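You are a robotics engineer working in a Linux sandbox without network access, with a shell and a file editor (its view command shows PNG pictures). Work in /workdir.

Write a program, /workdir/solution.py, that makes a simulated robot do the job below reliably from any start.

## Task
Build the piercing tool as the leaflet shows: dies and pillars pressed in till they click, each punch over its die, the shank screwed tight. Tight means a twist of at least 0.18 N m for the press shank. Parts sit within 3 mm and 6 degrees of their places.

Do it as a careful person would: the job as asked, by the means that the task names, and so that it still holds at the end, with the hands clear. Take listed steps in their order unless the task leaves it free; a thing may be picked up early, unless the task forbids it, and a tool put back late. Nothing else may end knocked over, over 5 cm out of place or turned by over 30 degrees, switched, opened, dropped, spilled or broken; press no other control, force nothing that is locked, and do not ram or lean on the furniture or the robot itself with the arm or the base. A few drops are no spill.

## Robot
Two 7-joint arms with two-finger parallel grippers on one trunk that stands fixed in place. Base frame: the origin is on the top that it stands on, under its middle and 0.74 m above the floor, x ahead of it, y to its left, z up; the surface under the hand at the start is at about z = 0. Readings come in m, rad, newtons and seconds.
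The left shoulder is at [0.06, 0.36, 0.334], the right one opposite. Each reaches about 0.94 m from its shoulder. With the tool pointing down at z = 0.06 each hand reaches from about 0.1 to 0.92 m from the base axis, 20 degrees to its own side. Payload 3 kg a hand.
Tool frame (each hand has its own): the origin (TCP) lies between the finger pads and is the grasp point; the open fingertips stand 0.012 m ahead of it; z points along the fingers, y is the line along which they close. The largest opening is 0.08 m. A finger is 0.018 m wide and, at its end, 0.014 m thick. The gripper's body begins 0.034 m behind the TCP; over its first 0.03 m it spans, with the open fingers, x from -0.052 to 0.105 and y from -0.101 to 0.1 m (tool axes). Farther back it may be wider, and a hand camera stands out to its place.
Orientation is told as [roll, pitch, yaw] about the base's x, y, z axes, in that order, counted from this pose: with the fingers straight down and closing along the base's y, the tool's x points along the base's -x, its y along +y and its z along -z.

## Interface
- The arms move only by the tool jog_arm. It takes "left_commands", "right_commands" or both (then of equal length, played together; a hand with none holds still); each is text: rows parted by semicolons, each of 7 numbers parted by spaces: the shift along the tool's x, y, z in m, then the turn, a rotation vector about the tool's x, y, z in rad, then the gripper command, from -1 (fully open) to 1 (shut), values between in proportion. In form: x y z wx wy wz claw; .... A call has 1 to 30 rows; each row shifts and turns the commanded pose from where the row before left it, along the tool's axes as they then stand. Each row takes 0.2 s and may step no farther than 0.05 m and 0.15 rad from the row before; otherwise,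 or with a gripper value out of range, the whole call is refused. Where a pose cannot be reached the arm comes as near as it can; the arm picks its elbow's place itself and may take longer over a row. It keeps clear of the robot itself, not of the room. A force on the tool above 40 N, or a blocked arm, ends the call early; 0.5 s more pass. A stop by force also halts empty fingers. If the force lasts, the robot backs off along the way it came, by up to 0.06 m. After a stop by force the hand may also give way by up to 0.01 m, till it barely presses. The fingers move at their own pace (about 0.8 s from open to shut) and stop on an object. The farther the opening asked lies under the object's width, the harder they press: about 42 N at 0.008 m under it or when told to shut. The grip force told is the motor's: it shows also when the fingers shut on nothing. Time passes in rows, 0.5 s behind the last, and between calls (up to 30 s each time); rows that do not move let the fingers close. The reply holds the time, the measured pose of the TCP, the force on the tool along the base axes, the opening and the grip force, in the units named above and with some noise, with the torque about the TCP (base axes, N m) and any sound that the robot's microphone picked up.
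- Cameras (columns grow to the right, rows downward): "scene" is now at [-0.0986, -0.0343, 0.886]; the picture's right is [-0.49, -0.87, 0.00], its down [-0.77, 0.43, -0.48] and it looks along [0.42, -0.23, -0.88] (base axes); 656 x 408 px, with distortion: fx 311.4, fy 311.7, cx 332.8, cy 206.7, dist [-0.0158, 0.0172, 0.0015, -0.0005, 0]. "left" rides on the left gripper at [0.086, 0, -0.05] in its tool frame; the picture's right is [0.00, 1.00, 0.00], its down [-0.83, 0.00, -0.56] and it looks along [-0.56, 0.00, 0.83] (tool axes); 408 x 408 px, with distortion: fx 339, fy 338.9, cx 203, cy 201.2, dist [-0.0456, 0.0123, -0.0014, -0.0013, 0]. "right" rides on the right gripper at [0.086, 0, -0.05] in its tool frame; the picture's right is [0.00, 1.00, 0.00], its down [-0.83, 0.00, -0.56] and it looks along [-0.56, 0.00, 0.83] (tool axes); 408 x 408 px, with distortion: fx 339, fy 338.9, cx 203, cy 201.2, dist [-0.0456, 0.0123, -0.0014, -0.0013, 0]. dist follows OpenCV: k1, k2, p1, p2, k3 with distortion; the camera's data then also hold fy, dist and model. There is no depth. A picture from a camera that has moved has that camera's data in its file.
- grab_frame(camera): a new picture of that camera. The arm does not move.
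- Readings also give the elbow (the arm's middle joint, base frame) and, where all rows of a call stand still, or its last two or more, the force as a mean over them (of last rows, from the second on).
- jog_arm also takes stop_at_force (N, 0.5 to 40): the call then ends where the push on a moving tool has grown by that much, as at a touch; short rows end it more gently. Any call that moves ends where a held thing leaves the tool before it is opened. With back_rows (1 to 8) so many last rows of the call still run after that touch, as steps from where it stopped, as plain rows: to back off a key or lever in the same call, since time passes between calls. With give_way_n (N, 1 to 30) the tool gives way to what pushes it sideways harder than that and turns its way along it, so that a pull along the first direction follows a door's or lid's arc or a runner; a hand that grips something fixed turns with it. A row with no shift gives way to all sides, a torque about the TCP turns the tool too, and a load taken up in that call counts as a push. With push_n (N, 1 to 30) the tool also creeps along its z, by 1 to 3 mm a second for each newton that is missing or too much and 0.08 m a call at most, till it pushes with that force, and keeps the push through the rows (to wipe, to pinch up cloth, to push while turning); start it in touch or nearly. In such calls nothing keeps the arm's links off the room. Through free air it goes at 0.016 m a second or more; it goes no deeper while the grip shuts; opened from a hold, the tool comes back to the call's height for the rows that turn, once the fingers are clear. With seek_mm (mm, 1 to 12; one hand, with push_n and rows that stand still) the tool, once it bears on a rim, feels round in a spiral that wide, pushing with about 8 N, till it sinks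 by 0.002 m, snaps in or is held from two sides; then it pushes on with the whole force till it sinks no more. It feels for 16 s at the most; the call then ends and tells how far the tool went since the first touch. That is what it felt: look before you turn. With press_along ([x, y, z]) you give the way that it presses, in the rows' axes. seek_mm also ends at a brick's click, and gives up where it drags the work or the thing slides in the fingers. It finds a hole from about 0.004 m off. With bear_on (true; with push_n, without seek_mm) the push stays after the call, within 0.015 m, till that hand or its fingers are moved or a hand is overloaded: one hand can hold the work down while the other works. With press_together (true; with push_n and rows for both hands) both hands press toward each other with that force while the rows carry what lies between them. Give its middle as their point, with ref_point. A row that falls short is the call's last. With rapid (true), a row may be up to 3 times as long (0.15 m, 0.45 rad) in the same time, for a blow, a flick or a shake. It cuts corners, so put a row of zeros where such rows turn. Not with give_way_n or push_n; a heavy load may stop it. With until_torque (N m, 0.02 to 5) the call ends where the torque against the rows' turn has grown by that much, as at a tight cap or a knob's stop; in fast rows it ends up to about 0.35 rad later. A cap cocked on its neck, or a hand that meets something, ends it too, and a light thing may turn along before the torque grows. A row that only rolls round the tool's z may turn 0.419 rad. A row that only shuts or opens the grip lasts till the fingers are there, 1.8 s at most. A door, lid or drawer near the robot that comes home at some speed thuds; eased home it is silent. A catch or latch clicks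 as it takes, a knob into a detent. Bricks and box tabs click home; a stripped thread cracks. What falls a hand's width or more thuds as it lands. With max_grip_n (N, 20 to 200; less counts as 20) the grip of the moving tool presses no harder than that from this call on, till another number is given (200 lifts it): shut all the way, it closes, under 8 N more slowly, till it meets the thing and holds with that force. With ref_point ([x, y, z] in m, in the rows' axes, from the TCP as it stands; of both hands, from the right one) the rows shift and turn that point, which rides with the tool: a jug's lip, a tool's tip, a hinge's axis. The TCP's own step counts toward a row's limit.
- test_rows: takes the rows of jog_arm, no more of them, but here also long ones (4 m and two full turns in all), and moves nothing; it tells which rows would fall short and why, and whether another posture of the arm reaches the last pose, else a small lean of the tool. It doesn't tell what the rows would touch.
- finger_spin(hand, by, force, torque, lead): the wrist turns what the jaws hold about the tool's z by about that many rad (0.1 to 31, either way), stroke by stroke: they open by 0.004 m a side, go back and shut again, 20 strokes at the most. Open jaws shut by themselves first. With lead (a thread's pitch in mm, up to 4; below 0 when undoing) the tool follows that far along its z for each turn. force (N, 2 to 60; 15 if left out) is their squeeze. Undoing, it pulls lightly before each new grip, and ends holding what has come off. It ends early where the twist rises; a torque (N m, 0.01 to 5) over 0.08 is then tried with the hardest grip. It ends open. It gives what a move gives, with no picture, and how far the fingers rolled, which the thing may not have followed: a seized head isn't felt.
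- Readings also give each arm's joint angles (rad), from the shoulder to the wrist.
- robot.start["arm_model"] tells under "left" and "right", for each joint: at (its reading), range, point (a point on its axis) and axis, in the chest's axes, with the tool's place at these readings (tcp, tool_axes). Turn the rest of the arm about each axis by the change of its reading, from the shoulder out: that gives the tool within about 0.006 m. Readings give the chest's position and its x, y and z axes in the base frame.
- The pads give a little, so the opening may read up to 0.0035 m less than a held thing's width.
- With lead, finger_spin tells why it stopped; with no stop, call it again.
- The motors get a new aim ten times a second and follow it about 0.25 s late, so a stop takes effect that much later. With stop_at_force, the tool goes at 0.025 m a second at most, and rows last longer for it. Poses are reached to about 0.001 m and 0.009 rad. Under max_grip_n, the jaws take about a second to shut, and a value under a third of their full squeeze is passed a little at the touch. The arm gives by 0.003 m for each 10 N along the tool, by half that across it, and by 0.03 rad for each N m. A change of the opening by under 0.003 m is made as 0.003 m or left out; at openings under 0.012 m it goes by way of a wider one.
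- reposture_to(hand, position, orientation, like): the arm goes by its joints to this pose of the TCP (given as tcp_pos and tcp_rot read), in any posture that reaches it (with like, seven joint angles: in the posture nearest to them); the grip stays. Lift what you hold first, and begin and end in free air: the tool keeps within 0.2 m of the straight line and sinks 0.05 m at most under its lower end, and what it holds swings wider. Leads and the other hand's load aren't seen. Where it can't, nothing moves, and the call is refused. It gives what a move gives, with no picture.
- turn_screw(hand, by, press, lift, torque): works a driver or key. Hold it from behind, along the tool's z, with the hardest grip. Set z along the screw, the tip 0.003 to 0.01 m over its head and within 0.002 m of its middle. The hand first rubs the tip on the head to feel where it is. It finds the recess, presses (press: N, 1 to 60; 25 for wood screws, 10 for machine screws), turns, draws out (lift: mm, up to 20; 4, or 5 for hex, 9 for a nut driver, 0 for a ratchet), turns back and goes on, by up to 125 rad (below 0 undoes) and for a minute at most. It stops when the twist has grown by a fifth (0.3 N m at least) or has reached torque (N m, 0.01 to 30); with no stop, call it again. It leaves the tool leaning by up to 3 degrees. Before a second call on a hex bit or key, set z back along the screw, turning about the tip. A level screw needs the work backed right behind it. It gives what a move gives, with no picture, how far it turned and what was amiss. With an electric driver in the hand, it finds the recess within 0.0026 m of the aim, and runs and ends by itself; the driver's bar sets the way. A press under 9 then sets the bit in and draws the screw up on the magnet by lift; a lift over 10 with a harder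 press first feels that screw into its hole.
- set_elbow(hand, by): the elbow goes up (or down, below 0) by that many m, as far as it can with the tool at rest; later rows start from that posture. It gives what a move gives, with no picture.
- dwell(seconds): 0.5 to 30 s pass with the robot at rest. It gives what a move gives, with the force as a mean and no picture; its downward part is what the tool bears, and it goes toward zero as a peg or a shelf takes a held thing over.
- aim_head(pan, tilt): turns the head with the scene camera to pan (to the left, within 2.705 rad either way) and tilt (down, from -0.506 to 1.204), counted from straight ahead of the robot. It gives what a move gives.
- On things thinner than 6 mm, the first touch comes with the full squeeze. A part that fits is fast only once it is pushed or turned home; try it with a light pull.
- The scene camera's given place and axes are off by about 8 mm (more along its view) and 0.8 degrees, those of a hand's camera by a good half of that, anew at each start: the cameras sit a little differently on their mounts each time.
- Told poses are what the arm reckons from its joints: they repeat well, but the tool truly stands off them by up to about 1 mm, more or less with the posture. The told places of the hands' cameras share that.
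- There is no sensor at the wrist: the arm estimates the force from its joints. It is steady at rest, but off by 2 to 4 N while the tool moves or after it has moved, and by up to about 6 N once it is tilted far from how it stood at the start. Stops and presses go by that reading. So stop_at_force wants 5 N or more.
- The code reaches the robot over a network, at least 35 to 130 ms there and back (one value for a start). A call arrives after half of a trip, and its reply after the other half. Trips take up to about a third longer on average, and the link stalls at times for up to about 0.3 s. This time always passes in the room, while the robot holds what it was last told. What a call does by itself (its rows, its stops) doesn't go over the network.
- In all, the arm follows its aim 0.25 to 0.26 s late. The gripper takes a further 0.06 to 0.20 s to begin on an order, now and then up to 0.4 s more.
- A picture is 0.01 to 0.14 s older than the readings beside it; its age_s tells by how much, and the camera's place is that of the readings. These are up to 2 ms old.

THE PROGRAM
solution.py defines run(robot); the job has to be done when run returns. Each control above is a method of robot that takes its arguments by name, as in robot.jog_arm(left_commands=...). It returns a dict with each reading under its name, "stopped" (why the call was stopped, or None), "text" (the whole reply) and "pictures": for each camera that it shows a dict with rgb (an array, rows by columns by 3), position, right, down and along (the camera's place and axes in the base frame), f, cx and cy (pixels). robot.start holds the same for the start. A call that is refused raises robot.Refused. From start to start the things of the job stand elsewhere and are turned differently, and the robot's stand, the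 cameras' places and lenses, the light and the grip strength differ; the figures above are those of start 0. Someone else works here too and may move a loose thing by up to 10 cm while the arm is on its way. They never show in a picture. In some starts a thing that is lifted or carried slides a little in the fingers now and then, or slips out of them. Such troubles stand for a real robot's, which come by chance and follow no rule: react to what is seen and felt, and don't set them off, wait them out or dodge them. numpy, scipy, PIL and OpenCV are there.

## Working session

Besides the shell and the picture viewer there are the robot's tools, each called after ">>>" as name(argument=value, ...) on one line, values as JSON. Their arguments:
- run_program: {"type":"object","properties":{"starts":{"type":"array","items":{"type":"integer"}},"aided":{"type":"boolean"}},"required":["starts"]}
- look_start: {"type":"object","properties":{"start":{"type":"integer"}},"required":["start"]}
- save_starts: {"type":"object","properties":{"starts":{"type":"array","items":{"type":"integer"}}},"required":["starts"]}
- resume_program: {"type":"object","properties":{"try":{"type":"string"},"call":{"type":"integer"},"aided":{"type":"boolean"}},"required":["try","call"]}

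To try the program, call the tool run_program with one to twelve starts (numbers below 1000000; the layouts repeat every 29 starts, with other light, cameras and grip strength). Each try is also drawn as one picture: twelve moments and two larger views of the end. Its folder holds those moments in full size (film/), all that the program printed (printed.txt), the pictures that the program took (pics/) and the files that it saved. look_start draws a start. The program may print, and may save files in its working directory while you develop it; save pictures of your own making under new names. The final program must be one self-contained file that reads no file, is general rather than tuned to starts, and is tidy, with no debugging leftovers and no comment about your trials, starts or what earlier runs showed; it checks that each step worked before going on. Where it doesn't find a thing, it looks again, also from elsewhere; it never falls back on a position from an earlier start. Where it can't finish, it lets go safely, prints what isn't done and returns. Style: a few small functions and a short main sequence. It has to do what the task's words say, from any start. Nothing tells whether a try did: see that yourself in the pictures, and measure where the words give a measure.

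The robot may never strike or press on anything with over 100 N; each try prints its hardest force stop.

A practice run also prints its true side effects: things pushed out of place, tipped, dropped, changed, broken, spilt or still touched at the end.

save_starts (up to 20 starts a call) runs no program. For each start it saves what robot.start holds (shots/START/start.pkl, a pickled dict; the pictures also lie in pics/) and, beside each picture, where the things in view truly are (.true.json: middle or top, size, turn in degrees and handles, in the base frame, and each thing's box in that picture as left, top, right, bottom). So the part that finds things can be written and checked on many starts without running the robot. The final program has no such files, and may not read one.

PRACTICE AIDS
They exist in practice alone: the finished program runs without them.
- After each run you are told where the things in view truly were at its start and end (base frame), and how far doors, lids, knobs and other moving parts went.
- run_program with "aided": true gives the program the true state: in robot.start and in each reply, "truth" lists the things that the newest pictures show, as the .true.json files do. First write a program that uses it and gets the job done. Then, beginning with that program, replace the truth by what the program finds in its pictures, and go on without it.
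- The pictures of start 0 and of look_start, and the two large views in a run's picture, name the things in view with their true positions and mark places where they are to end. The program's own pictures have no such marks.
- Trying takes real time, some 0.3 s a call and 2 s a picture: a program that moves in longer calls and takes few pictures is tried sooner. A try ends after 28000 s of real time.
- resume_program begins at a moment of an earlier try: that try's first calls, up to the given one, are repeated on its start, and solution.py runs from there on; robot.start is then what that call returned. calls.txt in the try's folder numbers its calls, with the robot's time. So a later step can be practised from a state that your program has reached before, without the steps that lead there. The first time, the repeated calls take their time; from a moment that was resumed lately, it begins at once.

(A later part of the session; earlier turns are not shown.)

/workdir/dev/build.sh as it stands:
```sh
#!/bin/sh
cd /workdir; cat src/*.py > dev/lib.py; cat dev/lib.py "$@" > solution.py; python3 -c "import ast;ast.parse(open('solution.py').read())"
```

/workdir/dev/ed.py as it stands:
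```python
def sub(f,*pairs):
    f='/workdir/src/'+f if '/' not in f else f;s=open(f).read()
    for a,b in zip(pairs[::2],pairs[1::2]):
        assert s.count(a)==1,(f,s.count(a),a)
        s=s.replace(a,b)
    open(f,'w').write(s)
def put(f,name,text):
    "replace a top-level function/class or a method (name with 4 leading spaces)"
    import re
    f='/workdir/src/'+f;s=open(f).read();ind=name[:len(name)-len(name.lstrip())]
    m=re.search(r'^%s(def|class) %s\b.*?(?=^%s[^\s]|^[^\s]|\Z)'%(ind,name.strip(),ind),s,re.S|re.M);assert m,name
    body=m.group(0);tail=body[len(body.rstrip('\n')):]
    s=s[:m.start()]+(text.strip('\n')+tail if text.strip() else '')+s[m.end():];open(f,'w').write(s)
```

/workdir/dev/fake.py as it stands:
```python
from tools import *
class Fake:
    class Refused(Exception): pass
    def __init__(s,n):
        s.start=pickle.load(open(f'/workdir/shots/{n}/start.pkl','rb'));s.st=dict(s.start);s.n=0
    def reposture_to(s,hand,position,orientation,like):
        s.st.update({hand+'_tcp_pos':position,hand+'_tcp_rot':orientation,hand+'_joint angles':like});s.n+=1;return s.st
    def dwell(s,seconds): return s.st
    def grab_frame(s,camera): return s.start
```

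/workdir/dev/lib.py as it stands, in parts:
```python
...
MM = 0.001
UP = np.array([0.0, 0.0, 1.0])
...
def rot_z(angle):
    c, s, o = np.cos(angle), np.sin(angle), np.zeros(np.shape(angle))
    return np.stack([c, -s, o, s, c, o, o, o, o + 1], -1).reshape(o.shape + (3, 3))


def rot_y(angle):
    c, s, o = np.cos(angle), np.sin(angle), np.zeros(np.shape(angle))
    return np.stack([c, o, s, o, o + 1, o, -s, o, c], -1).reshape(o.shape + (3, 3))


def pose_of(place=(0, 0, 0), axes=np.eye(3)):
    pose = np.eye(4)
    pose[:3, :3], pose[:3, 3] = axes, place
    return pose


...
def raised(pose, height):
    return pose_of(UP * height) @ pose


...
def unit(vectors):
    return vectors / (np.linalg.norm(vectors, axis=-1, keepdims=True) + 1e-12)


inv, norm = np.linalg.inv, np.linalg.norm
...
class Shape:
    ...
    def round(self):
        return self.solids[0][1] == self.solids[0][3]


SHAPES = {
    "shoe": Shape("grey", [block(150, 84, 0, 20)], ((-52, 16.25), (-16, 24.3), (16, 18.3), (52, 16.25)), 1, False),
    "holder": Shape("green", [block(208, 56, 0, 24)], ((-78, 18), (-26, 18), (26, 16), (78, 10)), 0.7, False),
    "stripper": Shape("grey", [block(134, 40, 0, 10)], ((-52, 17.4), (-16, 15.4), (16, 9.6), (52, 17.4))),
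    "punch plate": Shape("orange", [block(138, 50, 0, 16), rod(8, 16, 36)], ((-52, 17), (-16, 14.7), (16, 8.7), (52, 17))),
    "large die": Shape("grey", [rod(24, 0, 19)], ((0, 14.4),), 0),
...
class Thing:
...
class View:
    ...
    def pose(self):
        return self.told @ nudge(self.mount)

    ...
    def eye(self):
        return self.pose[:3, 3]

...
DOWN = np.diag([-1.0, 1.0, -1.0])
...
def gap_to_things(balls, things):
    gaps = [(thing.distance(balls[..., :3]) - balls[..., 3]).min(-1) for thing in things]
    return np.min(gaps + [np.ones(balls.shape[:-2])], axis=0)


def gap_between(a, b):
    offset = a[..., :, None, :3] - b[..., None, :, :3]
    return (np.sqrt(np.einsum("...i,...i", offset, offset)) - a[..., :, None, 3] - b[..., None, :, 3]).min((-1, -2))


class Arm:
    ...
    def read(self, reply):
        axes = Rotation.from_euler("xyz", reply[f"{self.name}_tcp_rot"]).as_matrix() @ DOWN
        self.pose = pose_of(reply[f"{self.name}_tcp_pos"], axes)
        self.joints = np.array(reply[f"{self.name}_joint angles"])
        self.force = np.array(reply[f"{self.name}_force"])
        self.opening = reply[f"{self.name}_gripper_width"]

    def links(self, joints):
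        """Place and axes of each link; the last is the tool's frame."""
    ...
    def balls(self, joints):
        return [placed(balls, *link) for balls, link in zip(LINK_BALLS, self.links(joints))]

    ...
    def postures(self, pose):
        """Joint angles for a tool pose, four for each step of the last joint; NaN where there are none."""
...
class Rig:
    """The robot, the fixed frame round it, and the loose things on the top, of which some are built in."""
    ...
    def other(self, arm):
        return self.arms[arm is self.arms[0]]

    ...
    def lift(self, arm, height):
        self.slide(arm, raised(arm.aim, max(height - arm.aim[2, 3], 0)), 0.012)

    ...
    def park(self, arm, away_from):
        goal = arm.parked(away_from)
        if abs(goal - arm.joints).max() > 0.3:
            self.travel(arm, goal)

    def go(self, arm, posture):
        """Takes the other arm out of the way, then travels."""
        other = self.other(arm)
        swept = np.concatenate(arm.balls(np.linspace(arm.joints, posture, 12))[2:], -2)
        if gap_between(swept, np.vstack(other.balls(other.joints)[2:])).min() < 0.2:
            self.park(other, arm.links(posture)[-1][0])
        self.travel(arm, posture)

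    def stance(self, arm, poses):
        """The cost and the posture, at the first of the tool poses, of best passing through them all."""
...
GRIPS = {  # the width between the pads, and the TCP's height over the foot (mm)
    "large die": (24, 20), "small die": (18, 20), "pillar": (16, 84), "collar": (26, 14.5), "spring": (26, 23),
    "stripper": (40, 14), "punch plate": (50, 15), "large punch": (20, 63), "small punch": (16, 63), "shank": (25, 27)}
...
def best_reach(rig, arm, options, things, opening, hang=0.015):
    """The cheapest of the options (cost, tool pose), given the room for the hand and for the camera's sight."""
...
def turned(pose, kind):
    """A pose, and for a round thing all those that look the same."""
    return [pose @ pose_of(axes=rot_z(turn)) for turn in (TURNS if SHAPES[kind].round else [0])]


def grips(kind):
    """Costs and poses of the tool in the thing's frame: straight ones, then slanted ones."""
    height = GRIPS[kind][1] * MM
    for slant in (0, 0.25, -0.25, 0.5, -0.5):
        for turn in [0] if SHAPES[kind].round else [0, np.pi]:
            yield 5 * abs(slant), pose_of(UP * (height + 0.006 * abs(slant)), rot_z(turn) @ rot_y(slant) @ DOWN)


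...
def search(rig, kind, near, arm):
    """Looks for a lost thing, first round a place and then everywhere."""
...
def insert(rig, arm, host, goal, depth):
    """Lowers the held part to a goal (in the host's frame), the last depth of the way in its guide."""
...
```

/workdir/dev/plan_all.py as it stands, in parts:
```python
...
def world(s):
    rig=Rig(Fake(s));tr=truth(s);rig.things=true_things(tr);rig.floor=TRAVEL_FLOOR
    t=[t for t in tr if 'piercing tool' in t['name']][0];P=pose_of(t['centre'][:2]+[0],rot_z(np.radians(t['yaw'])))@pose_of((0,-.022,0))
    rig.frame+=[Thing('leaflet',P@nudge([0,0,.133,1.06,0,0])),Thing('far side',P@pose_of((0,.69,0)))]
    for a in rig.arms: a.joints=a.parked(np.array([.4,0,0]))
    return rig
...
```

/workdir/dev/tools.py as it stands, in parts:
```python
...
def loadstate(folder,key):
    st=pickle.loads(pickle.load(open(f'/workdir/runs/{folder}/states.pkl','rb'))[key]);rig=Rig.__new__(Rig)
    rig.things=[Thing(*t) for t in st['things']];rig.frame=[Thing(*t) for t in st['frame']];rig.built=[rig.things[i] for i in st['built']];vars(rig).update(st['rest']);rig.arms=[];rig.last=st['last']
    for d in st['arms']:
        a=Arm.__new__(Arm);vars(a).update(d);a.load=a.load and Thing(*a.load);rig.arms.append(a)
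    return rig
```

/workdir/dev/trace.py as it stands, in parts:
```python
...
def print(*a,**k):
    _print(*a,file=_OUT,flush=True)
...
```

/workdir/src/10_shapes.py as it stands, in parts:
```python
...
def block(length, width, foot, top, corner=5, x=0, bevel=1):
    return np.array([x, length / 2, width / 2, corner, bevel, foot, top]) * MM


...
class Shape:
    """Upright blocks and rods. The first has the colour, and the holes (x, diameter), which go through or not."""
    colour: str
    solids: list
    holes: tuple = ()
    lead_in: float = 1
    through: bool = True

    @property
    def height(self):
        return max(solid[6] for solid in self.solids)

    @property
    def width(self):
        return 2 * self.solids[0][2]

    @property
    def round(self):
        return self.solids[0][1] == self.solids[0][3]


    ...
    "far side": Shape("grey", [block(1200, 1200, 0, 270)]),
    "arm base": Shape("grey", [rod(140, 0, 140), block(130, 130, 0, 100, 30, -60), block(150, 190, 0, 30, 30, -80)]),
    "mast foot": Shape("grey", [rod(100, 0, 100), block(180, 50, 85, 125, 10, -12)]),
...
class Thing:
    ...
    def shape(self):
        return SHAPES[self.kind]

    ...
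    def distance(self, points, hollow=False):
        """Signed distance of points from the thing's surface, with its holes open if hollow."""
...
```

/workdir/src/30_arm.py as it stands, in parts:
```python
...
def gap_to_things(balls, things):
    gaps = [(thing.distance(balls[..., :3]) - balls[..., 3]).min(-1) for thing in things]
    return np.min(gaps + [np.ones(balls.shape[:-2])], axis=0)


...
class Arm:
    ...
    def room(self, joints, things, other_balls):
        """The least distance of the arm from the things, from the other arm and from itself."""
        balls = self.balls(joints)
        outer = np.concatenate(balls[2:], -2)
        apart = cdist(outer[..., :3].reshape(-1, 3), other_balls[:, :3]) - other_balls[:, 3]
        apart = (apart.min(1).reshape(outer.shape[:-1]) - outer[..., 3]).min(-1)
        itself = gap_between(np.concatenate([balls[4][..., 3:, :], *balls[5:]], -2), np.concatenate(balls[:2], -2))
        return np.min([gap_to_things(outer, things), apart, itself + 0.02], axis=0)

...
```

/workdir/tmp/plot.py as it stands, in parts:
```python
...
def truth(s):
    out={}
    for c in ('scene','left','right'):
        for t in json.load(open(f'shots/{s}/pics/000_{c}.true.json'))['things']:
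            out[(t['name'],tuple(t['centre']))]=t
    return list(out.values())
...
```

```bash
cd /workdir && cat > tmp/p2.py <<'E'
import sys;sys.path.insert(0,'/workdir/dev')
from tools import *
for key in ('T305','T313'):
    rig=loadstate('013_start17',key);arm=rig.arms[0];o=rig.other(arm)
    print(arm.joints,o.joints)
    P=raised(arm.pose,0.107-arm.pose[2,3]);Q=arm.postures(P);q=Q[np.nanargmin(norm(Q-arm.joints,axis=1))]
    B=arm.balls(q);OB=o.balls(o.joints)
    print(np.array([[gap_between(a,b) for b in OB] for a in B[2:]])*1e3)
    print([(t.kind,[round(float(gap_to_things(a,[t]))*1e3) for a in B[2:]]) for t in rig.frame])
    print(P[:3,:3])
E
python3 tmp/p2.py; grep -n -i "test_rows" -r tmp/*.py dev/exp*.py | head -3; grep -n "^304" runs/013_start17/calls.txt
```

```text
[ 0.972  0.719  0.456  1.607 -0.372  0.901 -1.641] [-2.585 -0.101 -0.106  1.702 -0.01   1.539  0.01 ]
[[371.9427 377.3636 376.2785 410.953  593.9053 784.319  783.2688]
 [266.7506 254.6942 254.6051 309.8817 498.8247 697.5054 692.47  ]
 [121.037  123.4084 204.2691 291.7654 481.0737 677.4862 640.7166]
 [ 59.502   43.8731 134.6222 268.7051 429.0267 604.0386 562.2118]
 [ 45.7894  72.0706 232.0317 364.4347 513.8621 670.3424 612.6857]]
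[('mast foot', [356, 339, 277, 261, 237]), ('mast', [228, 158, 211, 263, 277]), ('arm base', [299, 370, 436, 514, 524]), ('arm base', [509, 417, 185, 136, 40]), ('leaflet', [219, 281, 278, 339, 297]), ('far side', [185, 257, 290, 387, 415])]
[[ 0.998  -0.0625 -0.0052]
 [-0.0626 -0.998  -0.0037]
 [-0.005   0.004  -1.    ]]
[ 0.97   0.721  0.461  1.607 -0.375  0.901 -1.637] [-2.585 -0.101 -0.106  1.702 -0.01   1.539  0.01 ]
[[371.2526 376.609  375.4918 409.9237 592.8026 783.1245 782.1172]
 [265.7139 253.6375 253.529  308.5383 497.443  696.0058 690.9759]
 [119.5257 122.0832 203.3113 290.4565 479.7343 676.0156 639.3269]
 [ 57.896   42.3684 133.7188 267.7949 427.938  602.7309 560.7725]
 [ 44.2182  70.7775 231.3829 363.7062 512.9177 669.1425 611.3465]]
[('mast foot', [356, 339, 276, 261, 236]), ('mast', [227, 156, 210, 262, 276]), ('arm base', [299, 370, 436, 514, 524]), ('arm base', [509, 417, 184, 135, 39]), ('leaflet', [220, 282, 279, 340, 298]), ('far side', [186, 258, 291, 388, 416])]
[[ 0.998  -0.0625 -0.0052]
 [-0.0626 -0.998  -0.0037]
 [-0.005   0.004  -1.    ]]
304:304 557.9 s jog_arm
```

```bash
cd /workdir && cat > dev/exp_rows.py <<'E'

def run(robot):
    r=robot.test_rows(left_commands="0 0 0.03 0 0 0 -0.3;0 0 0.03 0 0 0 -0.3;0 0 0.03 0 0 0 -0.3")
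    print(r.keys());print(r['text'])
    r=robot.jog_arm(left_commands="0 0 0.01 0 0 0 -0.3;0 0 0.01 0 0 0 -0.3")
    print(r['text'])
    r=robot.test_rows(left_commands="0.03 0 0 0 0 0 -0.3;0 0 0.09 0 0 0 -0.3")
    print(r['text'])
    r=robot.test_rows(left_commands="0.0 0 0 0 0 1.5 -0.3;0 0 0.09 0 0 0 -0.3")
    print(r['text'])
E
sh dev/build.sh dev/exp_rows.py; ls runs
```

```text
004_start0
006_start0
007_start0
007_start13
007_start16
007_start2
007_start47
007_start7
008_start9
009_start9
010_start1
010_start17
010_start8
011_start1
011_start17
011_start8
012_start17
013_start1
013_start17
013_start8
```

>>> resume_program(try="013_start17", call=304)

```text
start 17: the program ran to its end; ended at 559 s after 4 calls; force stops 0; side effects: none; picture: runs/014_start17/film.png
truly, at the start (base frame, m): die shoe middle [0.379, -0.198, 0.01], turned 156.0 degrees; stripper collar middle [0.489, -0.571, 0.006], turned -115.0 degrees; blue die spring middle [0.505, -0.315, 0.014], turned -119.0 degrees; stripper collar middle [0.273, -0.242, 0.006], turned 26.0 degrees; blue die spring middle [0.332, -0.38, 0.014], turned 106.0 degrees; large piercing punch middle [0.291, -0.008, 0.031], turned -85.0 degrees; small piercing punch middle [0.114, 0.046, 0.031], turned -131.0 degrees; black stripper plate middle [0.21, -0.317, 0.005], turned 177.0 degrees; orange punch plate middle [0.618, -0.338, 0.018], turned 78.0 degrees; guide pillar middle [0.16, -0.013, 0.052], turned -50.0 degrees; guide pillar middle [0.193, -0.053, 0.052], turned -50.0 degrees; large die button middle [0.1, -0.141, 0.01], turned -123.0 degrees; small die button middle [0.323, -0.28, 0.01], turned -115.0 degrees; press shank middle [0.228, 0.046, 0.018], turned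 136.0 degrees; piercing tool leaflet middle [0.53, -0.005, 0.133], turned -37.0 degrees; reducer leaflet middle [0.605, 0.323, 0.133], turned 135.0 degrees
truly, at the end (base frame, m): die shoe middle [0.379, -0.199, 0.01], turned 157.0 degrees; blue die spring middle [0.505, -0.315, 0.014], turned -119.0 degrees; stripper collar middle [0.427, -0.22, 0.026], turned -28.0 degrees; large piercing punch middle [0.291, -0.008, 0.031], turned -85.0 degrees; small piercing punch middle [0.114, 0.046, 0.031], turned -131.0 degrees; black stripper plate middle [0.21, -0.317, 0.005], turned 177.0 degrees; orange punch plate middle [0.618, -0.338, 0.018], turned 78.0 degrees; guide pillar middle [0.427, -0.22, 0.051], turned -129.0 degrees; press shank middle [0.228, 0.046, 0.018], turned 136.0 degrees; pillar and punch holder middle [0.21, -0.073, 0.012], turned -51.0 degrees; piercing tool leaflet middle [0.53, -0.005, 0.133], turned -37.0 degrees
dict_keys(['stopped', 'text', 'left hand would fall short', 'pictures'])
left hand would fall short: row 1, 2, 3 (row 1: the arm would meet the robot's body; short by 0.03 m and 0.0 rad; no clear posture reaches the last pose from here; it does with the tool turned by [-0.262, 0.017, 0.0] rad about the base axes)
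time: 558.8
left_tcp_pos: [0.2097, -0.3169, 0.1093]
left_tcp_rot: [-0.004, -0.003, 3.079]
left_force: [0.8, -0.3, 0.2]
left_ft_torque: [0.15, 0.18, 0.02]
left_gripper_width: 0.0509
left_grasp_force: 0.2
left_joint angles: [0.99, 0.771, 0.436, 1.597, -0.394, 0.866, -1.628]
left_elbow: [0.181, 0.112, 0.5091]
left hand out of reach, approached as far as the arm can: row 1 (row 1: the arm would meet the robot's body; short by 0.01 m and 0.0 rad)
right_tcp_pos: [-0.4147, -0.5847, 0.5208]
right_tcp_rot: [0.0, -0.002, -2.7]
right_force: [-0.3, 0.1, -2.1]
right_ft_torque: [0.05, -0.13, 0.05]
right_gripper_width: 0.0346
right_grasp_force: 0.0
right_joint angles: [-2.585, -0.101, -0.108, 1.7, -0.01, 1.539, 0.009]
right_elbow: [0.0131, -0.3791, 0.6568]
left joints allow a turn about the tool's z of: [0.349, 0.0]
chest position: [-0.0001, -0.0002, 0.334]
chest axes: [[1.0, 0.0, 0.0], [0.0, 1.0, 0.0], [0.0, 0.0, 1.0]]
head pan, tilt: [-0.826, 1.047]
every row is in reach
left hand would fall short: row 1, 2 (row 1: the arm would meet the robot's body; short by 0.0 m and 1.117 rad; no clear posture reaches the last pose from here)
```

```bash
cd /workdir && cat > dev/exp_rows.py <<'E'

import pickle
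def run(robot):
    rig=Rig(robot);rig.floor=0.12;out=[];dice=np.random.default_rng(1)
    for arm in rig.arms: rig.lift(arm,0.4)
    for arm in sorted(rig.arms, key=lambda arm: -abs(arm.pose[1, 3])): rig.park(arm, np.array([0.4, 0, 0]))
    rig.frame+=[Thing('far side',pose_of((1.08,0,0)))]
    for arm in rig.arms:
      s=np.sign(arm.shoulder[1])
      for name,c,angles in (('other',(.06,-.36*s),(.0*s,1.5*s)),('own',(.06,.36*s),(-1.6*s,1.2*s)),('mast',(0,0),(-.8,.8))):
        n=0
        for _ in range(200):
            if n>=(22 if name=='other' else 12): break
            th=dice.uniform(*sorted(angles));d=np.array([np.cos(th),np.sin(th),0]);slant=dice.choice([0,0,0,.25,-.25,.5,-.5])
            P=pose_of(np.r_[c,.19]+.29*d,rot_z(dice.uniform(0,6.28))@rot_y(slant)@DOWN)
            cost,q=rig.stance(arm,[P,pose_of(-.08*d-UP*.15)@P])
            if cost>4: continue
            try: rig.go(arm,q)
            except Trouble as t: continue
            n+=1
            for z in (.015,.07,.14):
                R=arm.pose[:3,:3];rows=[UP*(z-arm.pose[2,3])]+[-d*.008]*29
                r=robot.test_rows(**{arm.name+'_commands':';'.join('%.5f %.5f %.5f 0 0 0 0'%tuple(v@R) for v in rows)})
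                out.append((arm.name,name,arm.joints.copy(),arm.pose.copy(),rig.other(arm).joints.copy(),rows,r['text']))
    pickle.dump(out,open('rows.pkl','wb'));print(len(out))
E
sh dev/build.sh dev/exp_rows.py; python3 - <<'E'
import sys;sys.path[:0]=['/workdir/dev','/workdir/tmp']
from plot import truth
for s in range(29):
    if s in(4,18):continue
    print(s,[(t['centre'][:2]) for t in truth(s) if 'leaflet' in t['name']],end='; ')
E
```

```text
0 [[0.612, -0.075], [0.605, 0.323]]; 1 [[0.538, -0.045]]; 2 [[0.521, -0.027], [0.888, -0.04]]; 3 [[0.485, -0.009]]; 5 [[0.594, 0.035]]; 6 [[0.625, -0.096], [0.605, 0.323]]; 7 [[0.571, -0.021], [0.605, 0.323]]; 8 [[0.56, -0.021], [0.605, 0.323]]; 9 [[0.569, -0.026], [0.605, 0.323]]; 10 [[0.563, -0.042], [0.605, 0.323]]; 11 [[0.565, -0.025]]; 12 [[0.591, -0.022]]; 13 [[0.53, 0.0]]; 14 [[0.556, 0.021]]; 15 [[0.546, -0.026], [0.605, 0.323]]; 16 [[0.559, -0.004], [0.856, 0.2]]; 17 [[0.53, -0.005], [0.605, 0.323]]; 19 [[0.529, -0.002]]; 20 [[0.557, -0.027], [0.605, 0.323]]; 21 [[0.564, 0.002], [0.818, -0.111]]; 22 [[0.515, -0.031]]; 23 [[0.62, 0.038]]; 24 [[0.583, 0.053]]; 25 [[0.605, -0.079], [0.605, 0.323]]; 26 [[0.48, -0.022]]; 27 [[0.616, -0.062], [0.605, 0.323]]; 28 [[0.522, -0.047]]; 
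```

```bash
cd /workdir && python3 - <<'E'
import sys;sys.path[:0]=['/workdir/dev','/workdir/tmp']
from plan_all import *
rig=world(23);L=[(t.kind,t.pose.round(4).tolist()) for t in rig.frame[-2:]]
s=open('/workdir/dev/exp_rows.py').read().replace("rig.frame+=[Thing('far side',pose_of((1.08,0,0)))]","rig.frame+=[Thing(k,np.array(p)) for k,p in %r]"%L)
open('/workdir/dev/exp_rows.py','w').write(s)
E
sh dev/build.sh dev/exp_rows.py
```

```text
(no output)
```

>>> run_program(starts=[23])

```text
start 23: the program ran to its end; ended at 459 s after 447 calls; force stops 0; side effects: none; picture: runs/015_start23/film.png
truly, at the start (base frame, m): die shoe middle [0.403, 0.186, 0.01], turned -31.0 degrees; stripper collar middle [0.309, -0.09, 0.006], turned -130.0 degrees; blue die spring middle [0.236, 0.19, 0.014], turned 179.0 degrees; stripper collar middle [0.201, 0.281, 0.006], turned -115.0 degrees; blue die spring middle [0.267, 0.326, 0.014], turned 84.0 degrees; large piercing punch middle [0.498, 0.478, 0.031], turned -100.0 degrees; small piercing punch middle [0.346, 0.48, 0.031], turned -121.0 degrees; black stripper plate middle [0.163, 0.104, 0.005], turned -123.0 degrees; orange punch plate middle [0.298, 0.042, 0.018], turned 29.0 degrees; guide pillar middle [0.558, 0.444, 0.052], turned -133.0 degrees; guide pillar middle [0.522, 0.406, 0.052], turned -133.0 degrees; large die button middle [0.295, 0.162, 0.01], turned -177.0 degrees; small die button middle [0.587, 0.217, 0.01], turned -61.0 degrees; press shank middle [0.667, 0.321, 0.018], turned 151.0 degrees; piercing tool leaflet middle [0.62, 0.038, 0.133], turned -135.0 degrees; pillar and punch holder middle [0.505, 0.387, 0.012], turned -133.0 degrees
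truly, at the end (base frame, m): die shoe middle [0.403, 0.186, 0.01], turned -31.0 degrees; stripper collar middle [0.309, -0.09, 0.006], turned -130.0 degrees; blue die spring middle [0.236, 0.19, 0.014], turned 179.0 degrees; stripper collar middle [0.201, 0.281, 0.006], turned -115.0 degrees; blue die spring middle [0.267, 0.326, 0.014], turned 84.0 degrees; large piercing punch middle [0.498, 0.478, 0.031], turned -100.0 degrees; small piercing punch middle [0.346, 0.48, 0.031], turned -121.0 degrees; black stripper plate middle [0.163, 0.104, 0.005], turned -123.0 degrees; orange punch plate middle [0.298, 0.042, 0.018], turned 29.0 degrees; guide pillar middle [0.558, 0.444, 0.052], turned -133.0 degrees; guide pillar middle [0.522, 0.406, 0.052], turned -133.0 degrees; large die button middle [0.295, 0.162, 0.01], turned -177.0 degrees; small die button middle [0.587, 0.217, 0.01], turned -61.0 degrees; press shank middle [0.667, 0.321, 0.018], turned 151.0 degrees; piercing tool leaflet middle [0.62, 0.038, 0.133], turned -135.0 degrees; pillar and punch holder middle [0.505, 0.387, 0.012], turned -133.0 degrees
264
```

```bash
cd /workdir
cat > tmp/p3.py <<'E'
import sys,re;sys.path.insert(0,'/workdir/dev')
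from fake import *
from collections import Counter
D=pickle.load(open('/workdir/runs/015_start23/rows.pkl','rb'));rig=Rig(Fake(23))
def track(arm,q,P):
    for _ in range(3):
        p,R=arm.links(q)[-1];e=np.r_[P[:3,3]-p,Rotation.from_matrix(P[:3,:3]@R.T).as_rotvec()]
        ps,Rs=arm.links(q+1e-5*np.eye(7))[-1];J=np.c_[ps-p,Rotation.from_matrix(Rs@R.T).as_rotvec()].T/1e-5
        q=np.clip(q+np.linalg.pinv(J)@e,*arm.limits.T)
    return q
C=Counter();R=[]
for h,name,q,P,oq,rows,text in D:
    arm=rig.arms[h=='right'];m=re.search(r'\(row (\d+): ([^;]*);',text);C[name,m and m[2]]+=1
    k=int(m[1]) if m else 31
    qs=[]
    for i,v in enumerate(rows[:k]):
        n=8 if i==0 else 1
        for _ in range(n): P=pose_of(v/n)@P;q=track(arm,q,P)
        qs.append(q)
    R.append((h,name,k,m and m[2],qs,oq))
print(C);pickle.dump(R,open('/workdir/tmp/rowsfit.pkl','wb'))
for h,name,k,why,qs,oq in R:
    if why and 'meet' in why and k>1:
        arm=rig.arms[h=='right'];B=arm.balls(qs[-1]);OB=rig.other(arm).balls(oq);p,A=arm.links(qs[-1])[-1]
        c={'other':rig.other(arm).shoulder,'own':arm.shoulder,'mast':np.zeros(3)}[name];d=(c-p)*[1,1,0]
        print(h[0],name,k,why[18:],'z%.0f'%(p[2]*1e3),'d%.0f'%(norm(d)*1e3),(unit(d)@A).round(1),'frame',[round(float(gap_to_things(a,rig.frame))*1e3) for a in B[4:]],'other',[round(float(gap_between(a,np.vstack(OB)))*1e3) for a in B[4:]],'self',round(float(gap_between(np.vstack([B[4][3:],*B[5:]]),np.vstack(B[:2])))*1e3))
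E
python3 tmp/p3.py > tmp/p3.txt; head -1 tmp/p3.txt; wc -l tmp/p3.txt; awk 'NR>1 && NR%2==0' tmp/p3.txt | cut -c1-130
```

```text
Counter({('other', "the arm would meet the robot's body"): 88, ('mast', "the arm would meet the robot's body"): 52, ('other', 'the arm would meet the other arm'): 44, ('own', "the arm would meet the robot's body"): 43, ('mast', None): 20, ('own', 'joint 4 at its end (1 is at the shoulder)'): 7, ('own', 'joint 2, 4 at its end (1 is at the shoulder)'): 5, ('own', 'joint 4, 7 at its end (1 is at the shoulder)'): 5})
228 tmp/p3.txt
l other 17  the robot's body z15 d161 [0.9 0.1 0.5] frame [82, 103, 19] other [183, 149, 41] self 332
l other 22  the other arm z140 d121 [0.9 0.1 0.5] frame [157, 156, 70] other [155, 108, -3] self 332
l other 12  the other arm z70 d202 [ 0.8  0.5 -0.4] frame [132, 69, 28] other [95, 6, 40] self 370
l other 13  the robot's body z15 d194 [-0.4  0.9 -0. ] frame [168, 93, 28] other [164, 86, 56] self 378
l other 17  the other arm z140 d162 [-0.4  0.9 -0. ] frame [164, 167, 39] other [130, 49, 9] self 378
l other 20  the robot's body z70 d138 [ 0.7 -0.6  0.4] frame [176, 133, 25] other [154, 115, 24] self 362
l other 19  the robot's body z15 d146 [0.5 0.8 0.3] frame [69, 79, 21] other [47, 109, 53] self 329
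l other 18  the robot's body z140 d154 [0.5 0.8 0.3] frame [24, 92, 53] other [19, 88, 50] self 302
l other 13  the robot's body z70 d194 [-0.3  0.9 -0. ] frame [19, 94, 29] other [163, 86, 40] self 282
l other 15  the robot's body z15 d178 [0.8 0.6 0. ] frame [44, 81, 28] other [154, 71, 67] self 331
l other 20  the other arm z140 d138 [0.8 0.6 0. ] frame [51, 134, 45] other [117, 26, 7] self 347
l other 18  the robot's body z70 d154 [-1.  0. -0.] frame [124, 102, 30] other [127, 46, 44] self 368
l other 18  the robot's body z15 d154 [-0.9  0.4 -0. ] frame [135, 61, 32] other [129, 46, 51] self 365
l other 22  the other arm z140 d122 [-0.9  0.4 -0. ] frame [197, 154, 45] other [97, 14, 12] self 370
l other 13  the robot's body z70 d194 [-0.4  0.9 -0. ] frame [153, 126, 29] other [156, 78, 40] self 304
l other 12  the robot's body z15 d202 [ 1.  -0.3  0. ] frame [173, 101, 25] other [176, 95, 64] self 371
l other 16  the other arm z140 d170 [ 1.  -0.3  0. ] frame [169, 171, 45] other [142, 57, 6] self 372
l other 18  the robot's body z70 d154 [-0.7 -0.7  0.2] frame [124, 122, 33] other [162, 81, 45] self 343
l other 17  the robot's body z15 d162 [0.9 0.2 0.5] frame [155, 113, 21] other [154, 149, 42] self 323
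l other 21  the other arm z140 d130 [0.9 0.2 0.5] frame [191, 165, 77] other [191, 104, 5] self 313
l other 21  the other arm z70 d130 [0.9 0.  0.5] frame [125, 135, 11] other [48, 107, -1] self 317
l other 15  the robot's body z15 d178 [-0.5 -0.9  0. ] frame [118, 80, 22] other [159, 65, 48] self 348
l other 17  the other arm z140 d162 [-0.5 -0.9  0. ] frame [135, 145, 43] other [131, 46, 17] self 348
l other 12  the robot's body z70 d203 [ 0.1 -1.   0. ] frame [168, 135, 31] other [165, 95, 43] self 306
l other 15  the robot's body z15 d178 [-1.   0.1 -0.2] frame [124, 39, 29] other [107, 16, 42] self 394
l other 17  the other arm z140 d162 [-1.   0.1 -0.2] frame [161, 146, 47] other [89, -9, 32] self 391
l other 19  the robot's body z70 d146 [-0.8 -0.6  0. ] frame [139, 98, 17] other [124, 35, 28] self 361
l other 13  the robot's body z15 d194 [0.1 1.  0.1] frame [113, 84, 36] other [189, 121, 68] self 349
l other 17  the other arm z140 d162 [0.1 1.  0.1] frame [124, 154, 34] other [173, 85, 19] self 340
l other 20  the robot's body z70 d138 [-0.9 -0.2  0.2] frame [142, 118, 29] other [139, 84, 44] self 360
l other 16  the robot's body z15 d170 [-0.7 -0.7 -0. ] frame [136, 73, 25] other [132, 62, 49] self 383
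l other 19  the other arm z140 d146 [-0.7 -0.7 -0. ] frame [134, 161, 42] other [109, 28, 16] self 383
l other 12  the robot's body z70 d201 [-0.2 -1.   0. ] frame [146, 134, 33] other [176, 90, 44] self 339
l own 16  the robot's body z14 d171 [0.9 0.3 0.2] frame [112, 89, 12] other [743, 791, 730] self 42
l own 9  the robot's body z70 d226 [-0.9  0.3  0.2] frame [190, 170, 117] other [782, 714, 668] self 56
l own 18  the robot's body z15 d154 [-0.4 -0.9  0.2] frame [81, 66, 22] other [806, 777, 740] self 54
l own 11  the robot's body z144 d227 [-0.3 -0.9  0.1] frame [187, 185, 89] other [698, 625, 577] self 32
l own 15  the robot's body z70 d178 [-0.9  0.2  0.5] frame [185, 170, 85] other [784, 716, 657] self 62
l own 16  the robot's body z70 d170 [-0.9  0.1  0.5] frame [178, 164, 78] other [838, 806, 739] self 56
l own 18  the robot's body z15 d155 [-0.8  0.4  0.4] frame [142, 121, 62] other [803, 741, 674] self 66
l own 17  the robot's body z140 d163 [-0.8  0.4  0.4] frame [220, 202, 95] other [797, 734, 675] self 40
l own 18  the robot's body z15 d154 [-0.6  0.8  0.3] frame [133, 110, 43] other [582, 487, 524] self 49
l own 14  the robot's body z140 d186 [-0.6  0.8  0.3] frame [234, 206, 82] other [573, 475, 517] self 47
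l own 13  the robot's body z144 d211 [-0.4 -0.9  0.2] frame [190, 189, 87] other [741, 676, 628] self 32
l own 12  the robot's body z147 d227 [-0.4 -0.9  0.2] frame [191, 190, 93] other [705, 635, 585] self 33
l own 16  the robot's body z70 d170 [ 0.8 -0.4  0.4] frame [180, 164, 40] other [477, 390, 440] self 44
l mast 25  the robot's body z15 d98 [-0.5  0.8  0.1] frame [72, 55, -12] other [249, 152, 173] self 253
l mast 20  the robot's body z15 d138 [ 0. -1.  0.] frame [125, 59, -31] other [332, 234, 264] self 178
l mast 27  the robot's body z140 d82 [ 0. -1.  0.] frame [94, 66, -7] other [266, 179, 209] self 136
l mast 23  the robot's body z70 d114 [-0.2  1.   0. ] frame [132, 67, -15] other [242, 173, 138] self 191
l mast 28  the robot's body z15 d74 [-0.9 -0.4  0.2] frame [56, 41, -18] other [308, 219, 179] self 182
l mast 29  the robot's body z70 d66 [-1.  -0.2  0. ] frame [44, 11, -21] other [308, 221, 204] self 66
l mast 28  the robot's body z70 d73 [ 0.6 -0.8  0.2] frame [80, 46, 2] other [229, 132, 185] self 229
l mast 18  the robot's body z15 d154 [ 0.1  1.  -0.1] frame [119, 78, -6] other [166, 100, 159] self 287
l mast 25  the robot's body z140 d98 [ 0.1  1.  -0.1] frame [120, 70, -12] other [151, 83, 147] self 242
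l mast 25  the robot's body z70 d98 [-0.6 -0.7 -0.3] frame [75, 14, -28] other [173, 132, 192] self 205
l mast 19  the robot's body z15 d146 [1.  0.2 0. ] frame [16, 23, -15] other [278, 252, 226] self 125
l mast 25  the robot's body z140 d98 [1.  0.2 0. ] frame [66, 32, -12] other [303, 226, 201] self 64
l mast 28  the robot's body z70 d74 [ 0.6 -0.8  0. ] frame [53, 21, -21] other [330, 252, 243] self 34
l mast 28  the robot's body z70 d74 [-0.8  0.6 -0.2] frame [-34, -7, -23] other [137, 204, 232] self 157
r other 12  the robot's body z15 d202 [ 0.1 -1.   0. ] frame [91, 101, 29] other [134, 94, 57] self 345
r other 17  the other arm z140 d162 [ 0.1 -1.   0. ] frame [112, 168, 35] other [70, 53, 1] self 354
r other 13  the robot's body z70 d195 [-0.6  0.8 -0.1] frame [117, 107, 27] other [52, 54, 39] self 371
r other 13  the robot's body z15 d194 [-0.3 -0.9  0.1] frame [111, 109, 37] other [88, 106, 66] self 362
r other 18  the other arm z140 d154 [-0.3 -0.9  0.1] frame [125, 168, 36] other [46, 62, 12] self 371
r other 15  the robot's body z70 d178 [ 0.8 -0.6 -0. ] frame [152, 117, 22] other [96, 69, 38] self 368
r other 12  the robot's body z15 d202 [ 1.  -0.2  0. ] frame [83, 101, 21] other [179, 95, 62] self 290
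r other 16  the other arm z140 d170 [ 1.  -0.2  0. ] frame [124, 171, 44] other [137, 62, 3] self 291
r other 11  the robot's body z70 d210 [ 0.3  1.  -0.1] frame [75, 119, 29] other [70, 98, 43] self 390
r other 12  the robot's body z15 d202 [-0.1 -1.  -0. ] frame [72, 105, 30] other [192, 100, 63] self 317
r other 15  the other arm z140 d178 [-0.1 -1.  -0. ] frame [98, 139, 34] other [137, 46, 19] self 285
r other 12  the robot's body z70 d202 [-0.2  1.  -0. ] frame [56, 123, 31] other [140, 95, 42] self 319
r other 18  the robot's body z15 d154 [-1.  -0.1 -0. ] frame [93, 60, 29] other [80, 45, 50] self 369
r other 22  the other arm z140 d122 [-1.  -0.1 -0. ] frame [103, 154, 44] other [22, 13, 9] self 373
r other 20  the robot's body z70 d137 [-0.8  0.5  0.2] frame [100, 115, 30] other [27, 64, 45] self 413
r other 15  the robot's body z15 d178 [-0.7 -0.7  0. ] frame [66, 81, 33] other [115, 71, 58] self 347
r other 19  the robot's body z140 d146 [-0.7 -0.7  0. ] frame [70, 145, 43] other [68, 38, 16] self 352
r other 11  the robot's body z70 d210 [ 0.7 -0.7 -0.4] frame [121, 82, 35] other [41, 21, 42] self 384
r other 13  the robot's body z15 d194 [-0.1 -1.   0.1] frame [104, 115, 33] other [73, 121, 69] self 365
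r other 18  the other arm z140 d154 [-0.1 -1.   0.1] frame [135, 162, 30] other [45, 65, 11] self 374
r other 18  the robot's body z70 d155 [-1.  0.  0.] frame [79, 103, 31] other [67, 42, 45] self 362
r other 18  the robot's body z15 d154 [ 0.8 -0.5  0.4] frame [81, 72, 21] other [189, 133, 43] self 326
r other 21  the robot's body z140 d130 [ 0.8 -0.5  0.4] frame [77, 111, 62] other [190, 99, 14] self 277
r other 12  the robot's body z70 d202 [ 0.8  0.5 -0.4] frame [103, 68, 26] other [90, 15, 41] self 373
r other 15  the robot's body z15 d178 [-1.   0.  -0.3] frame [68, 38, 28] other [54, 13, 41] self 387
r other 15  the other arm z140 d178 [-1.   0.  -0.3] frame [142, 149, 57] other [9, 11, 41] self 383
r other 15  the robot's body z70 d178 [-0.7  0.7 -0.2] frame [116, 93, 20] other [32, 24, 32] self 397
r other 15  the robot's body z15 d179 [-1.  -0.  -0.2] frame [92, 40, 30] other [70, 16, 43] self 369
r other 17  the other arm z140 d163 [-1.  -0.  -0.2] frame [114, 146, 47] other [10, -11, 34] self 371
r other 12  the robot's body z70 d202 [-0.1  1.  -0. ] frame [127, 133, 30] other [63, 90, 41] self 360
r other 18  the robot's body z15 d154 [-0.5 -0.8  0.3] frame [91, 111, 36] other [56, 117, 74] self 370
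r other 19  the robot's body z140 d146 [-0.5 -0.8  0.3] frame [132, 177, 49] other [58, 93, 44] self 362
r other 13  the robot's body z70 d194 [-0.4 -0.9  0. ] frame [112, 129, 30] other [48, 81, 41] self 400
r own 18  the robot's body z15 d154 [-0.7 -0.6  0.4] frame [79, 118, 60] other [494, 405, 455] self -4
r own 16  the robot's body z140 d170 [-0.7 -0.6  0.4] frame [196, 200, 87] other [476, 390, 429] self -9
r own 17  the robot's body z140 d162 [-0.9 -0.1  0.5] frame [199, 189, 95] other [468, 383, 412] self -4
r own 14  the robot's body z70 d186 [-0.7 -0.6  0.4] frame [139, 171, 84] other [484, 408, 445] self -9
r own 19  the robot's body z15 d147 [0.6 0.7 0.3] frame [67, 83, 26] other [442, 364, 426] self -5
r own 15  the robot's body z70 d178 [0.8 0.4 0.4] frame [142, 68, 49] other [404, 310, 382] self -6
r own 17  the robot's body z15 d163 [ 0.8 -0.3  0.5] frame [86, 110, 23] other [470, 384, 403] self 4
r own 16  the robot's body z140 d171 [ 0.8 -0.3  0.5] frame [197, 173, 93] other [453, 371, 384] self 3
r own 14  the robot's body z70 d187 [-0.8  0.5  0.4] frame [136, 154, 92] other [732, 815, 809] self -7
r mast 20  the robot's body z15 d139 [ 0. -1. -0.] frame [58, 67, -14] other [236, 141, 155] self 185
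r mast 25  the robot's body z140 d99 [ 0. -1. -0.] frame [43, 64, -12] other [228, 133, 146] self 147
r mast 22  the robot's body z70 d122 [-0.2  1.  -0.1] frame [46, 81, -28] other [256, 176, 238] self 140
r mast 21  the robot's body z15 d130 [-0.3 -0.9 -0. ] frame [58, 52, -14] other [296, 200, 159] self 160
r mast 26  the robot's body z140 d90 [-0.3 -0.9 -0. ] frame [24, 59, -10] other [276, 192, 152] self 114
r mast 23  the robot's body z70 d114 [-0.2  1.  -0.1] frame [-12, 65, -23] other [261, 222, 270] self 124
r mast 22  the robot's body z15 d122 [-0.2 -1.   0.1] frame [117, 60, -28] other [373, 280, 274] self 91
r mast 29  the robot's body z140 d66 [-0.2 -1.   0.1] frame [119, 95, 8] other [313, 221, 216] self 90
r mast 30  the robot's body z70 d58 [-0.9  0.5 -0. ] frame [66, 19, -21] other [303, 210, 192] self 78
r mast 30  the robot's body z70 d58 [-0.7  0.7 -0. ] frame [-53, 8, -21] other [241, 238, 263] self 117
r mast 20  the robot's body z15 d138 [0.2 1.  0. ] frame [15, 57, -13] other [271, 198, 206] self 207
r mast 25  the robot's body z140 d98 [0.2 1.  0. ] frame [-15, 61, -7] other [247, 189, 199] self 166
```

```bash
cd /workdir/dev && python3 - <<'E'
from ed import *
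sub('10_shapes.py','''    through: bool = True
''','''    through: bool = True
    berth: float = 0  # how far off the robot keeps by itself (m)
''','''block(150, 190, 0, 30, 30, -80)]),''','''block(150, 190, 0, 30, 30, -80)],
                      berth=0.028),''')
sub('30_arm.py','''(thing.distance(balls[..., :3]) - balls[..., 3]).min(-1) for''','''(thing.distance(balls[..., :3]) - balls[..., 3]).min(-1) - thing.shape.berth for''',
'apart, itself + 0.02]','apart - 0.01, itself]')
E
cd .. && sh dev/build.sh && (python3 dev/plan_all.py 0 1 2 3 33 5 6 7 8 9 10 11 12 13 > tmp/pa1.txt & python3 dev/plan_all.py 14 15 16 17 47 19 20 21 22 23 24 25 26 27 28 > tmp/pa2.txt; wait; cat tmp/pa1.txt tmp/pa2.txt)
```

```text
 0 l2     l2     l3/    l1     r1     r2     r2     l2/    r3/    XXX    l1     l1     l2     vert [0.3 0.7] 12s
 1 r2/    r2/    l1     l1     r1     r1     r5     l2     r1     r1     r2     r1     l1     vert [0.3 0.3] 7s
 2 r2     r4/    l4//   r3//   r1     -      r5     XXX    r1     r7     r1     -      l4//   vert [inf 0.4] 10s
 3 r2/    l4//   l6//   l3/    r4/    r3/    r6/    r9//   r1     r7/    r2     r1     l4//   vert [inf 0.5] 18s
33 l3/    r2/    l2     l4//   r1     r7//   r7/    r1     r4//   r1     r1     r3/    r3/    vert [inf 1.2] 16s
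 5 r2     r3/    r3//   r2/    r1     r3/    r4/    r1     r6/    l4     r1     l4//   r1     vert [inf 0.3] 12s
 6 l2/    l2     l3/    l1     r3/    l1     XXX    r3/    l1     l2     l1     l1     l4/    vert [0.3 2. ] 13s
 7 l2     l2     l4/    l1     r1     r3/    r2     r1     l2/    l1     l6//   l5//   l1     vert [0.3 1. ] 11s
 8 r2     -      l3     l1     r1     -      r4/    l1     l1     l1     l1     l1     l1     vert [0.3 0.4] 4s
 9 l3/    l2     l1     l1     r2     r3     r4     r2     -      r2     l2     l4//   l3     vert [0.3 1.7] 12s
10 l3/    r7//   l3//   l1     r3/    l1     r3     l1     r2     l3     l1     l1     l1     vert [0.3 2. ] 11s
11 r3/    r4//   r4//   r3//   r3/    r3/    r5     r3/    r8//   r4     l6//   XXX    r3/    vert [inf inf] 21s
12 r3/    l2     l4//   l1     l1     r3/    XXX    r3     l2     l2/    l6//   l1     XXX    vert [0.3 1.7] 13s
13 l4//   l5//   l4//   r3//   r3/    r3/    r10/   r2/    r3/    r11/   r3/    r2     r5//   vert [inf 1.1] 26s
14 r2/    l3/    l2     l3/    r2/    l5//   r1     r3/    r2     r1     l2     l3     l3/    vert [2.  0.3] 17s
15 l2     l3/    l2     l1     l3     r2     r5/    l2/    -      r2     l1     l1     l1     vert [0.3 2.2] 11s
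16 r2     r4/    r2     r1     r4/    r6/    l9     l11//  r3/    r8     r2     r2     r1     vert [inf 0.5] 24s
17 l3/    l2     l2     l1     r1     l1     l6//   r1     l1     r1     l1     r5//   r1     vert [0.3 0.8] 8s
47 l3/    l2     l1     l1     r1     r1     XXX    r1     r4/    r6     l1     r1     l3/    vert [0.4 0.3] 11s
19 r2     r2/    l2     r2/    r2     r2     XXX    r2     r1     l3     r1     r1     r2     vert [2.3 0.3] 9s
20 l2     l2/    l3/    l2     r3/    r6//   r5     l1     l3/    r4     l8//   l2/    l3/    vert [0.3 inf] 17s
21 r2     r2     r2/    r1     l3/    l6//   r8//   r2     r5     r2     r2     -      r1     vert [inf 0.3] 12s
22 l3/    r2/    l1     l3/    r5     l4/    r5     r3/    r1     r3/    l2     r1     l3/    vert [2.  0.3] 14s
23 r2     l3/    l1     l1     r1     r4//   r2     r1     r1     r1     l1     l2     l1     vert [0.5 0.3] 8s
24 r2     l3/    l1     l2     r2     r3     r2     l3/    r3     r1     r1     r2/    r2     vert [1.7 0.3] 12s
25 l3/    l4//   l3     l6/    l3//   XXX    XXX    l2     l7/    r6     l1     l4     l2/    vert [1.7 inf] 18s
26 l3/    r2     l2     r1     r2     r1     XXX    r1     r1     r3     l2     l2     l3/    vert [1.8 0.3] 9s
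27 l2     l2     l2     l1     r3/    l1     r3     l2     l2     r4/    l1     r5//   l1     vert [0.3 2.2] 13s
28 r4//   l4//   l3/    l5//   r3/    l5//   l7//   r3/    l6//   l4     r4//   l5//   l4//   vert [inf inf] 23s
```

```bash
cd /workdir && cat > tmp/p4.py <<'E'
import sys;sys.path.insert(0,'/workdir/dev')
from plan_all import *
for s,kind in ((0,'punch plate'),(2,'spring'),(6,'stripper'),(11,'small punch'),(12,'stripper'),(12,'shank'),(47,'stripper'),(19,'stripper'),(25,'collar'),(25,'stripper'),(26,'stripper'),(13,'stripper'),(13,'punch plate'),(16,'spring'),(16,'stripper')):
    rig=world(s)
    for part in [t for t in rig.things if t.kind==kind]:
        width,hang=np.array(GRIPS[kind])*MM;things=[t for t in rig.things if t is not part]
        c=[[best_reach(rig,a,[(0,p@g) for p in turned(part.pose,kind)],things,width+.014,hang).cost for _,g in grips(kind)] for a in rig.arms]
        print(s,kind,(part.place*1e3).round(),'yaw%.0f'%np.degrees(np.arctan2(part.pose[1,0],part.pose[0,0])),'d base %.0f'%(1e3*min(norm((part.place-a.shoulder)[:2]) for a in rig.arms)),np.round(c,0).tolist())
E
python3 tmp/p4.py | sed 's/\.0//g; s/inf/-/g'
```

```text
0 punch plate [ 245. -343.    0.] yaw-73 d base 186 [[-, -, -, -, -, -, -, -, -, -], [-, -, -, -, -, -, -, -, -, -]]
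2 spring [167. 309.   0.] yaw-59 d base 119 [[-, -, -, -, -], [-, -, -, -, -]]
2 spring [438. 138.   0.] yaw-137 d base 438 [[1, 1, 3, 3, 5], [1, 1, 1, 3, 5]]
6 stripper [ 163. -281.    0.] yaw-21 d base 130 [[-, -, -, -, -, -, -, -, -, -], [-, -, -, -, -, -, -, -, -, -]]
11 small punch [ 113. -204.    0.] yaw-136 d base 165 [[4, 5, 2, 4, 1], [-, -, -, -, -]]
12 stripper [ 246. -409.    0.] yaw-73 d base 192 [[-, -, -, -, -, -, -, -, -, -], [-, -, -, -, -, -, -, -, -, -]]
12 shank [ 146. -273.    0.] yaw-96 d base 122 [[-, -, -, -, -], [-, -, -, -, -]]
47 stripper [194. 410.   0.] yaw117 d base 143 [[-, -, -, -, -, -, -, -, -, -], [-, -, -, -, -, -, -, -, -, -]]
19 stripper [169. 243.   0.] yaw-118 d base 160 [[-, -, -, -, -, -, -, -, -, -], [-, -, -, -, -, -, -, -, -, -]]
25 collar [ 402. -427.    0.] yaw116 d base 348 [[-, -, -, 0, 3], [1, 0, 1, 0, 0]]
25 collar [ 302. -542.    0.] yaw68 d base 303 [[-, -, -, -, -], [-, 1, 1, 0, 1]]
25 stripper [ 370. -312.    0.] yaw-52 d base 314 [[-, -, -, -, -, -, -, -, -, -], [-, -, -, -, -, -, 3, -, -, 3]]
26 stripper [134. 185.   0.] yaw-140 d base 190 [[-, -, -, -, -, -, -, -, -, -], [-, -, -, -, -, -, -, -, -, -]]
13 stripper [185.  54.   0.] yaw70 d base 330 [[-, -, 2, 4, 4, 2, 1, -, -, 1], [2, 2, 0, 4, 4, 1, 0, -, -, 0]]
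13 punch plate [498. 213.   0.] yaw54 d base 462 [[-, 7, 5, 5, -, -, 5, -, -, -], [-, 8, 5, 5, -, -, -, -, -, -]]
16 spring [-11. -91.   0.] yaw-137 d base 278 [[-, -, -, -, 4], [-, -, -, -, 5]]
16 spring [ 345. -297.    0.] yaw-67 d base 292 [[0, 0, 0, 0, 0], [-, 1, 1, 0, 1]]
16 stripper [ 183. -194.    0.] yaw-104 d base 207 [[1, -, 2, 4, 0, -, -, 2, 1, -], [-, -, -, -, -, -, -, 3, 4, -]]
```

```bash
cd /workdir && python3 - <<'E'
import re
s=open('dev/exp_rows.py').read()
head=s[:s.index('    for arm in rig.arms:\n      s=')]
body='''    SHAPES['arm base'].berth=0
    for arm in rig.arms:
      s=np.sign(arm.shoulder[1])
      for name,c,angles in (('other',(.06,-.36*s),(-.6*s,1.7*s)),('own',(.06,.36*s),(-1.7*s,1.2*s))):
        n=0
        for _ in range(400):
            if n>=30: break
            th=dice.uniform(*sorted(angles));d=np.array([np.cos(th),np.sin(th),0]);slant=dice.choice([0,.25,.5,.75,1.])
            flip=dice.choice([0,np.pi]) if slant<.7 else 0
            A=rot_z(th+dice.uniform(-.7,.7))@rot_y(slant)@rot_z(flip)@DOWN
            P=pose_of(np.r_[c,.19]+.29*d,A)
            cost,q=rig.stance(arm,[P,pose_of(-.1*d-UP*.16)@P])
            if cost>5: continue
            try: rig.go(arm,q)
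            except Trouble as t: continue
            n+=1
            for z in (.02,.05):
                R=arm.pose[:3,:3];rows=[UP*(z-arm.pose[2,3])-.08*d]+[-d*.004]*29
                r=robot.test_rows(**{arm.name+'_commands':';'.join('%.5f %.5f %.5f 0 0 0 0'%tuple(v@R) for v in rows)})
                out.append((arm.name,name,arm.joints.copy(),arm.pose.copy(),rig.other(arm).joints.copy(),rows,r['text']))
    pickle.dump(out,open('rows.pkl','wb'));print(len(out))
'''
open('dev/exp_rows.py','w').write(head+body)
E
sh dev/build.sh dev/exp_rows.py
```

```text
(no output)
```

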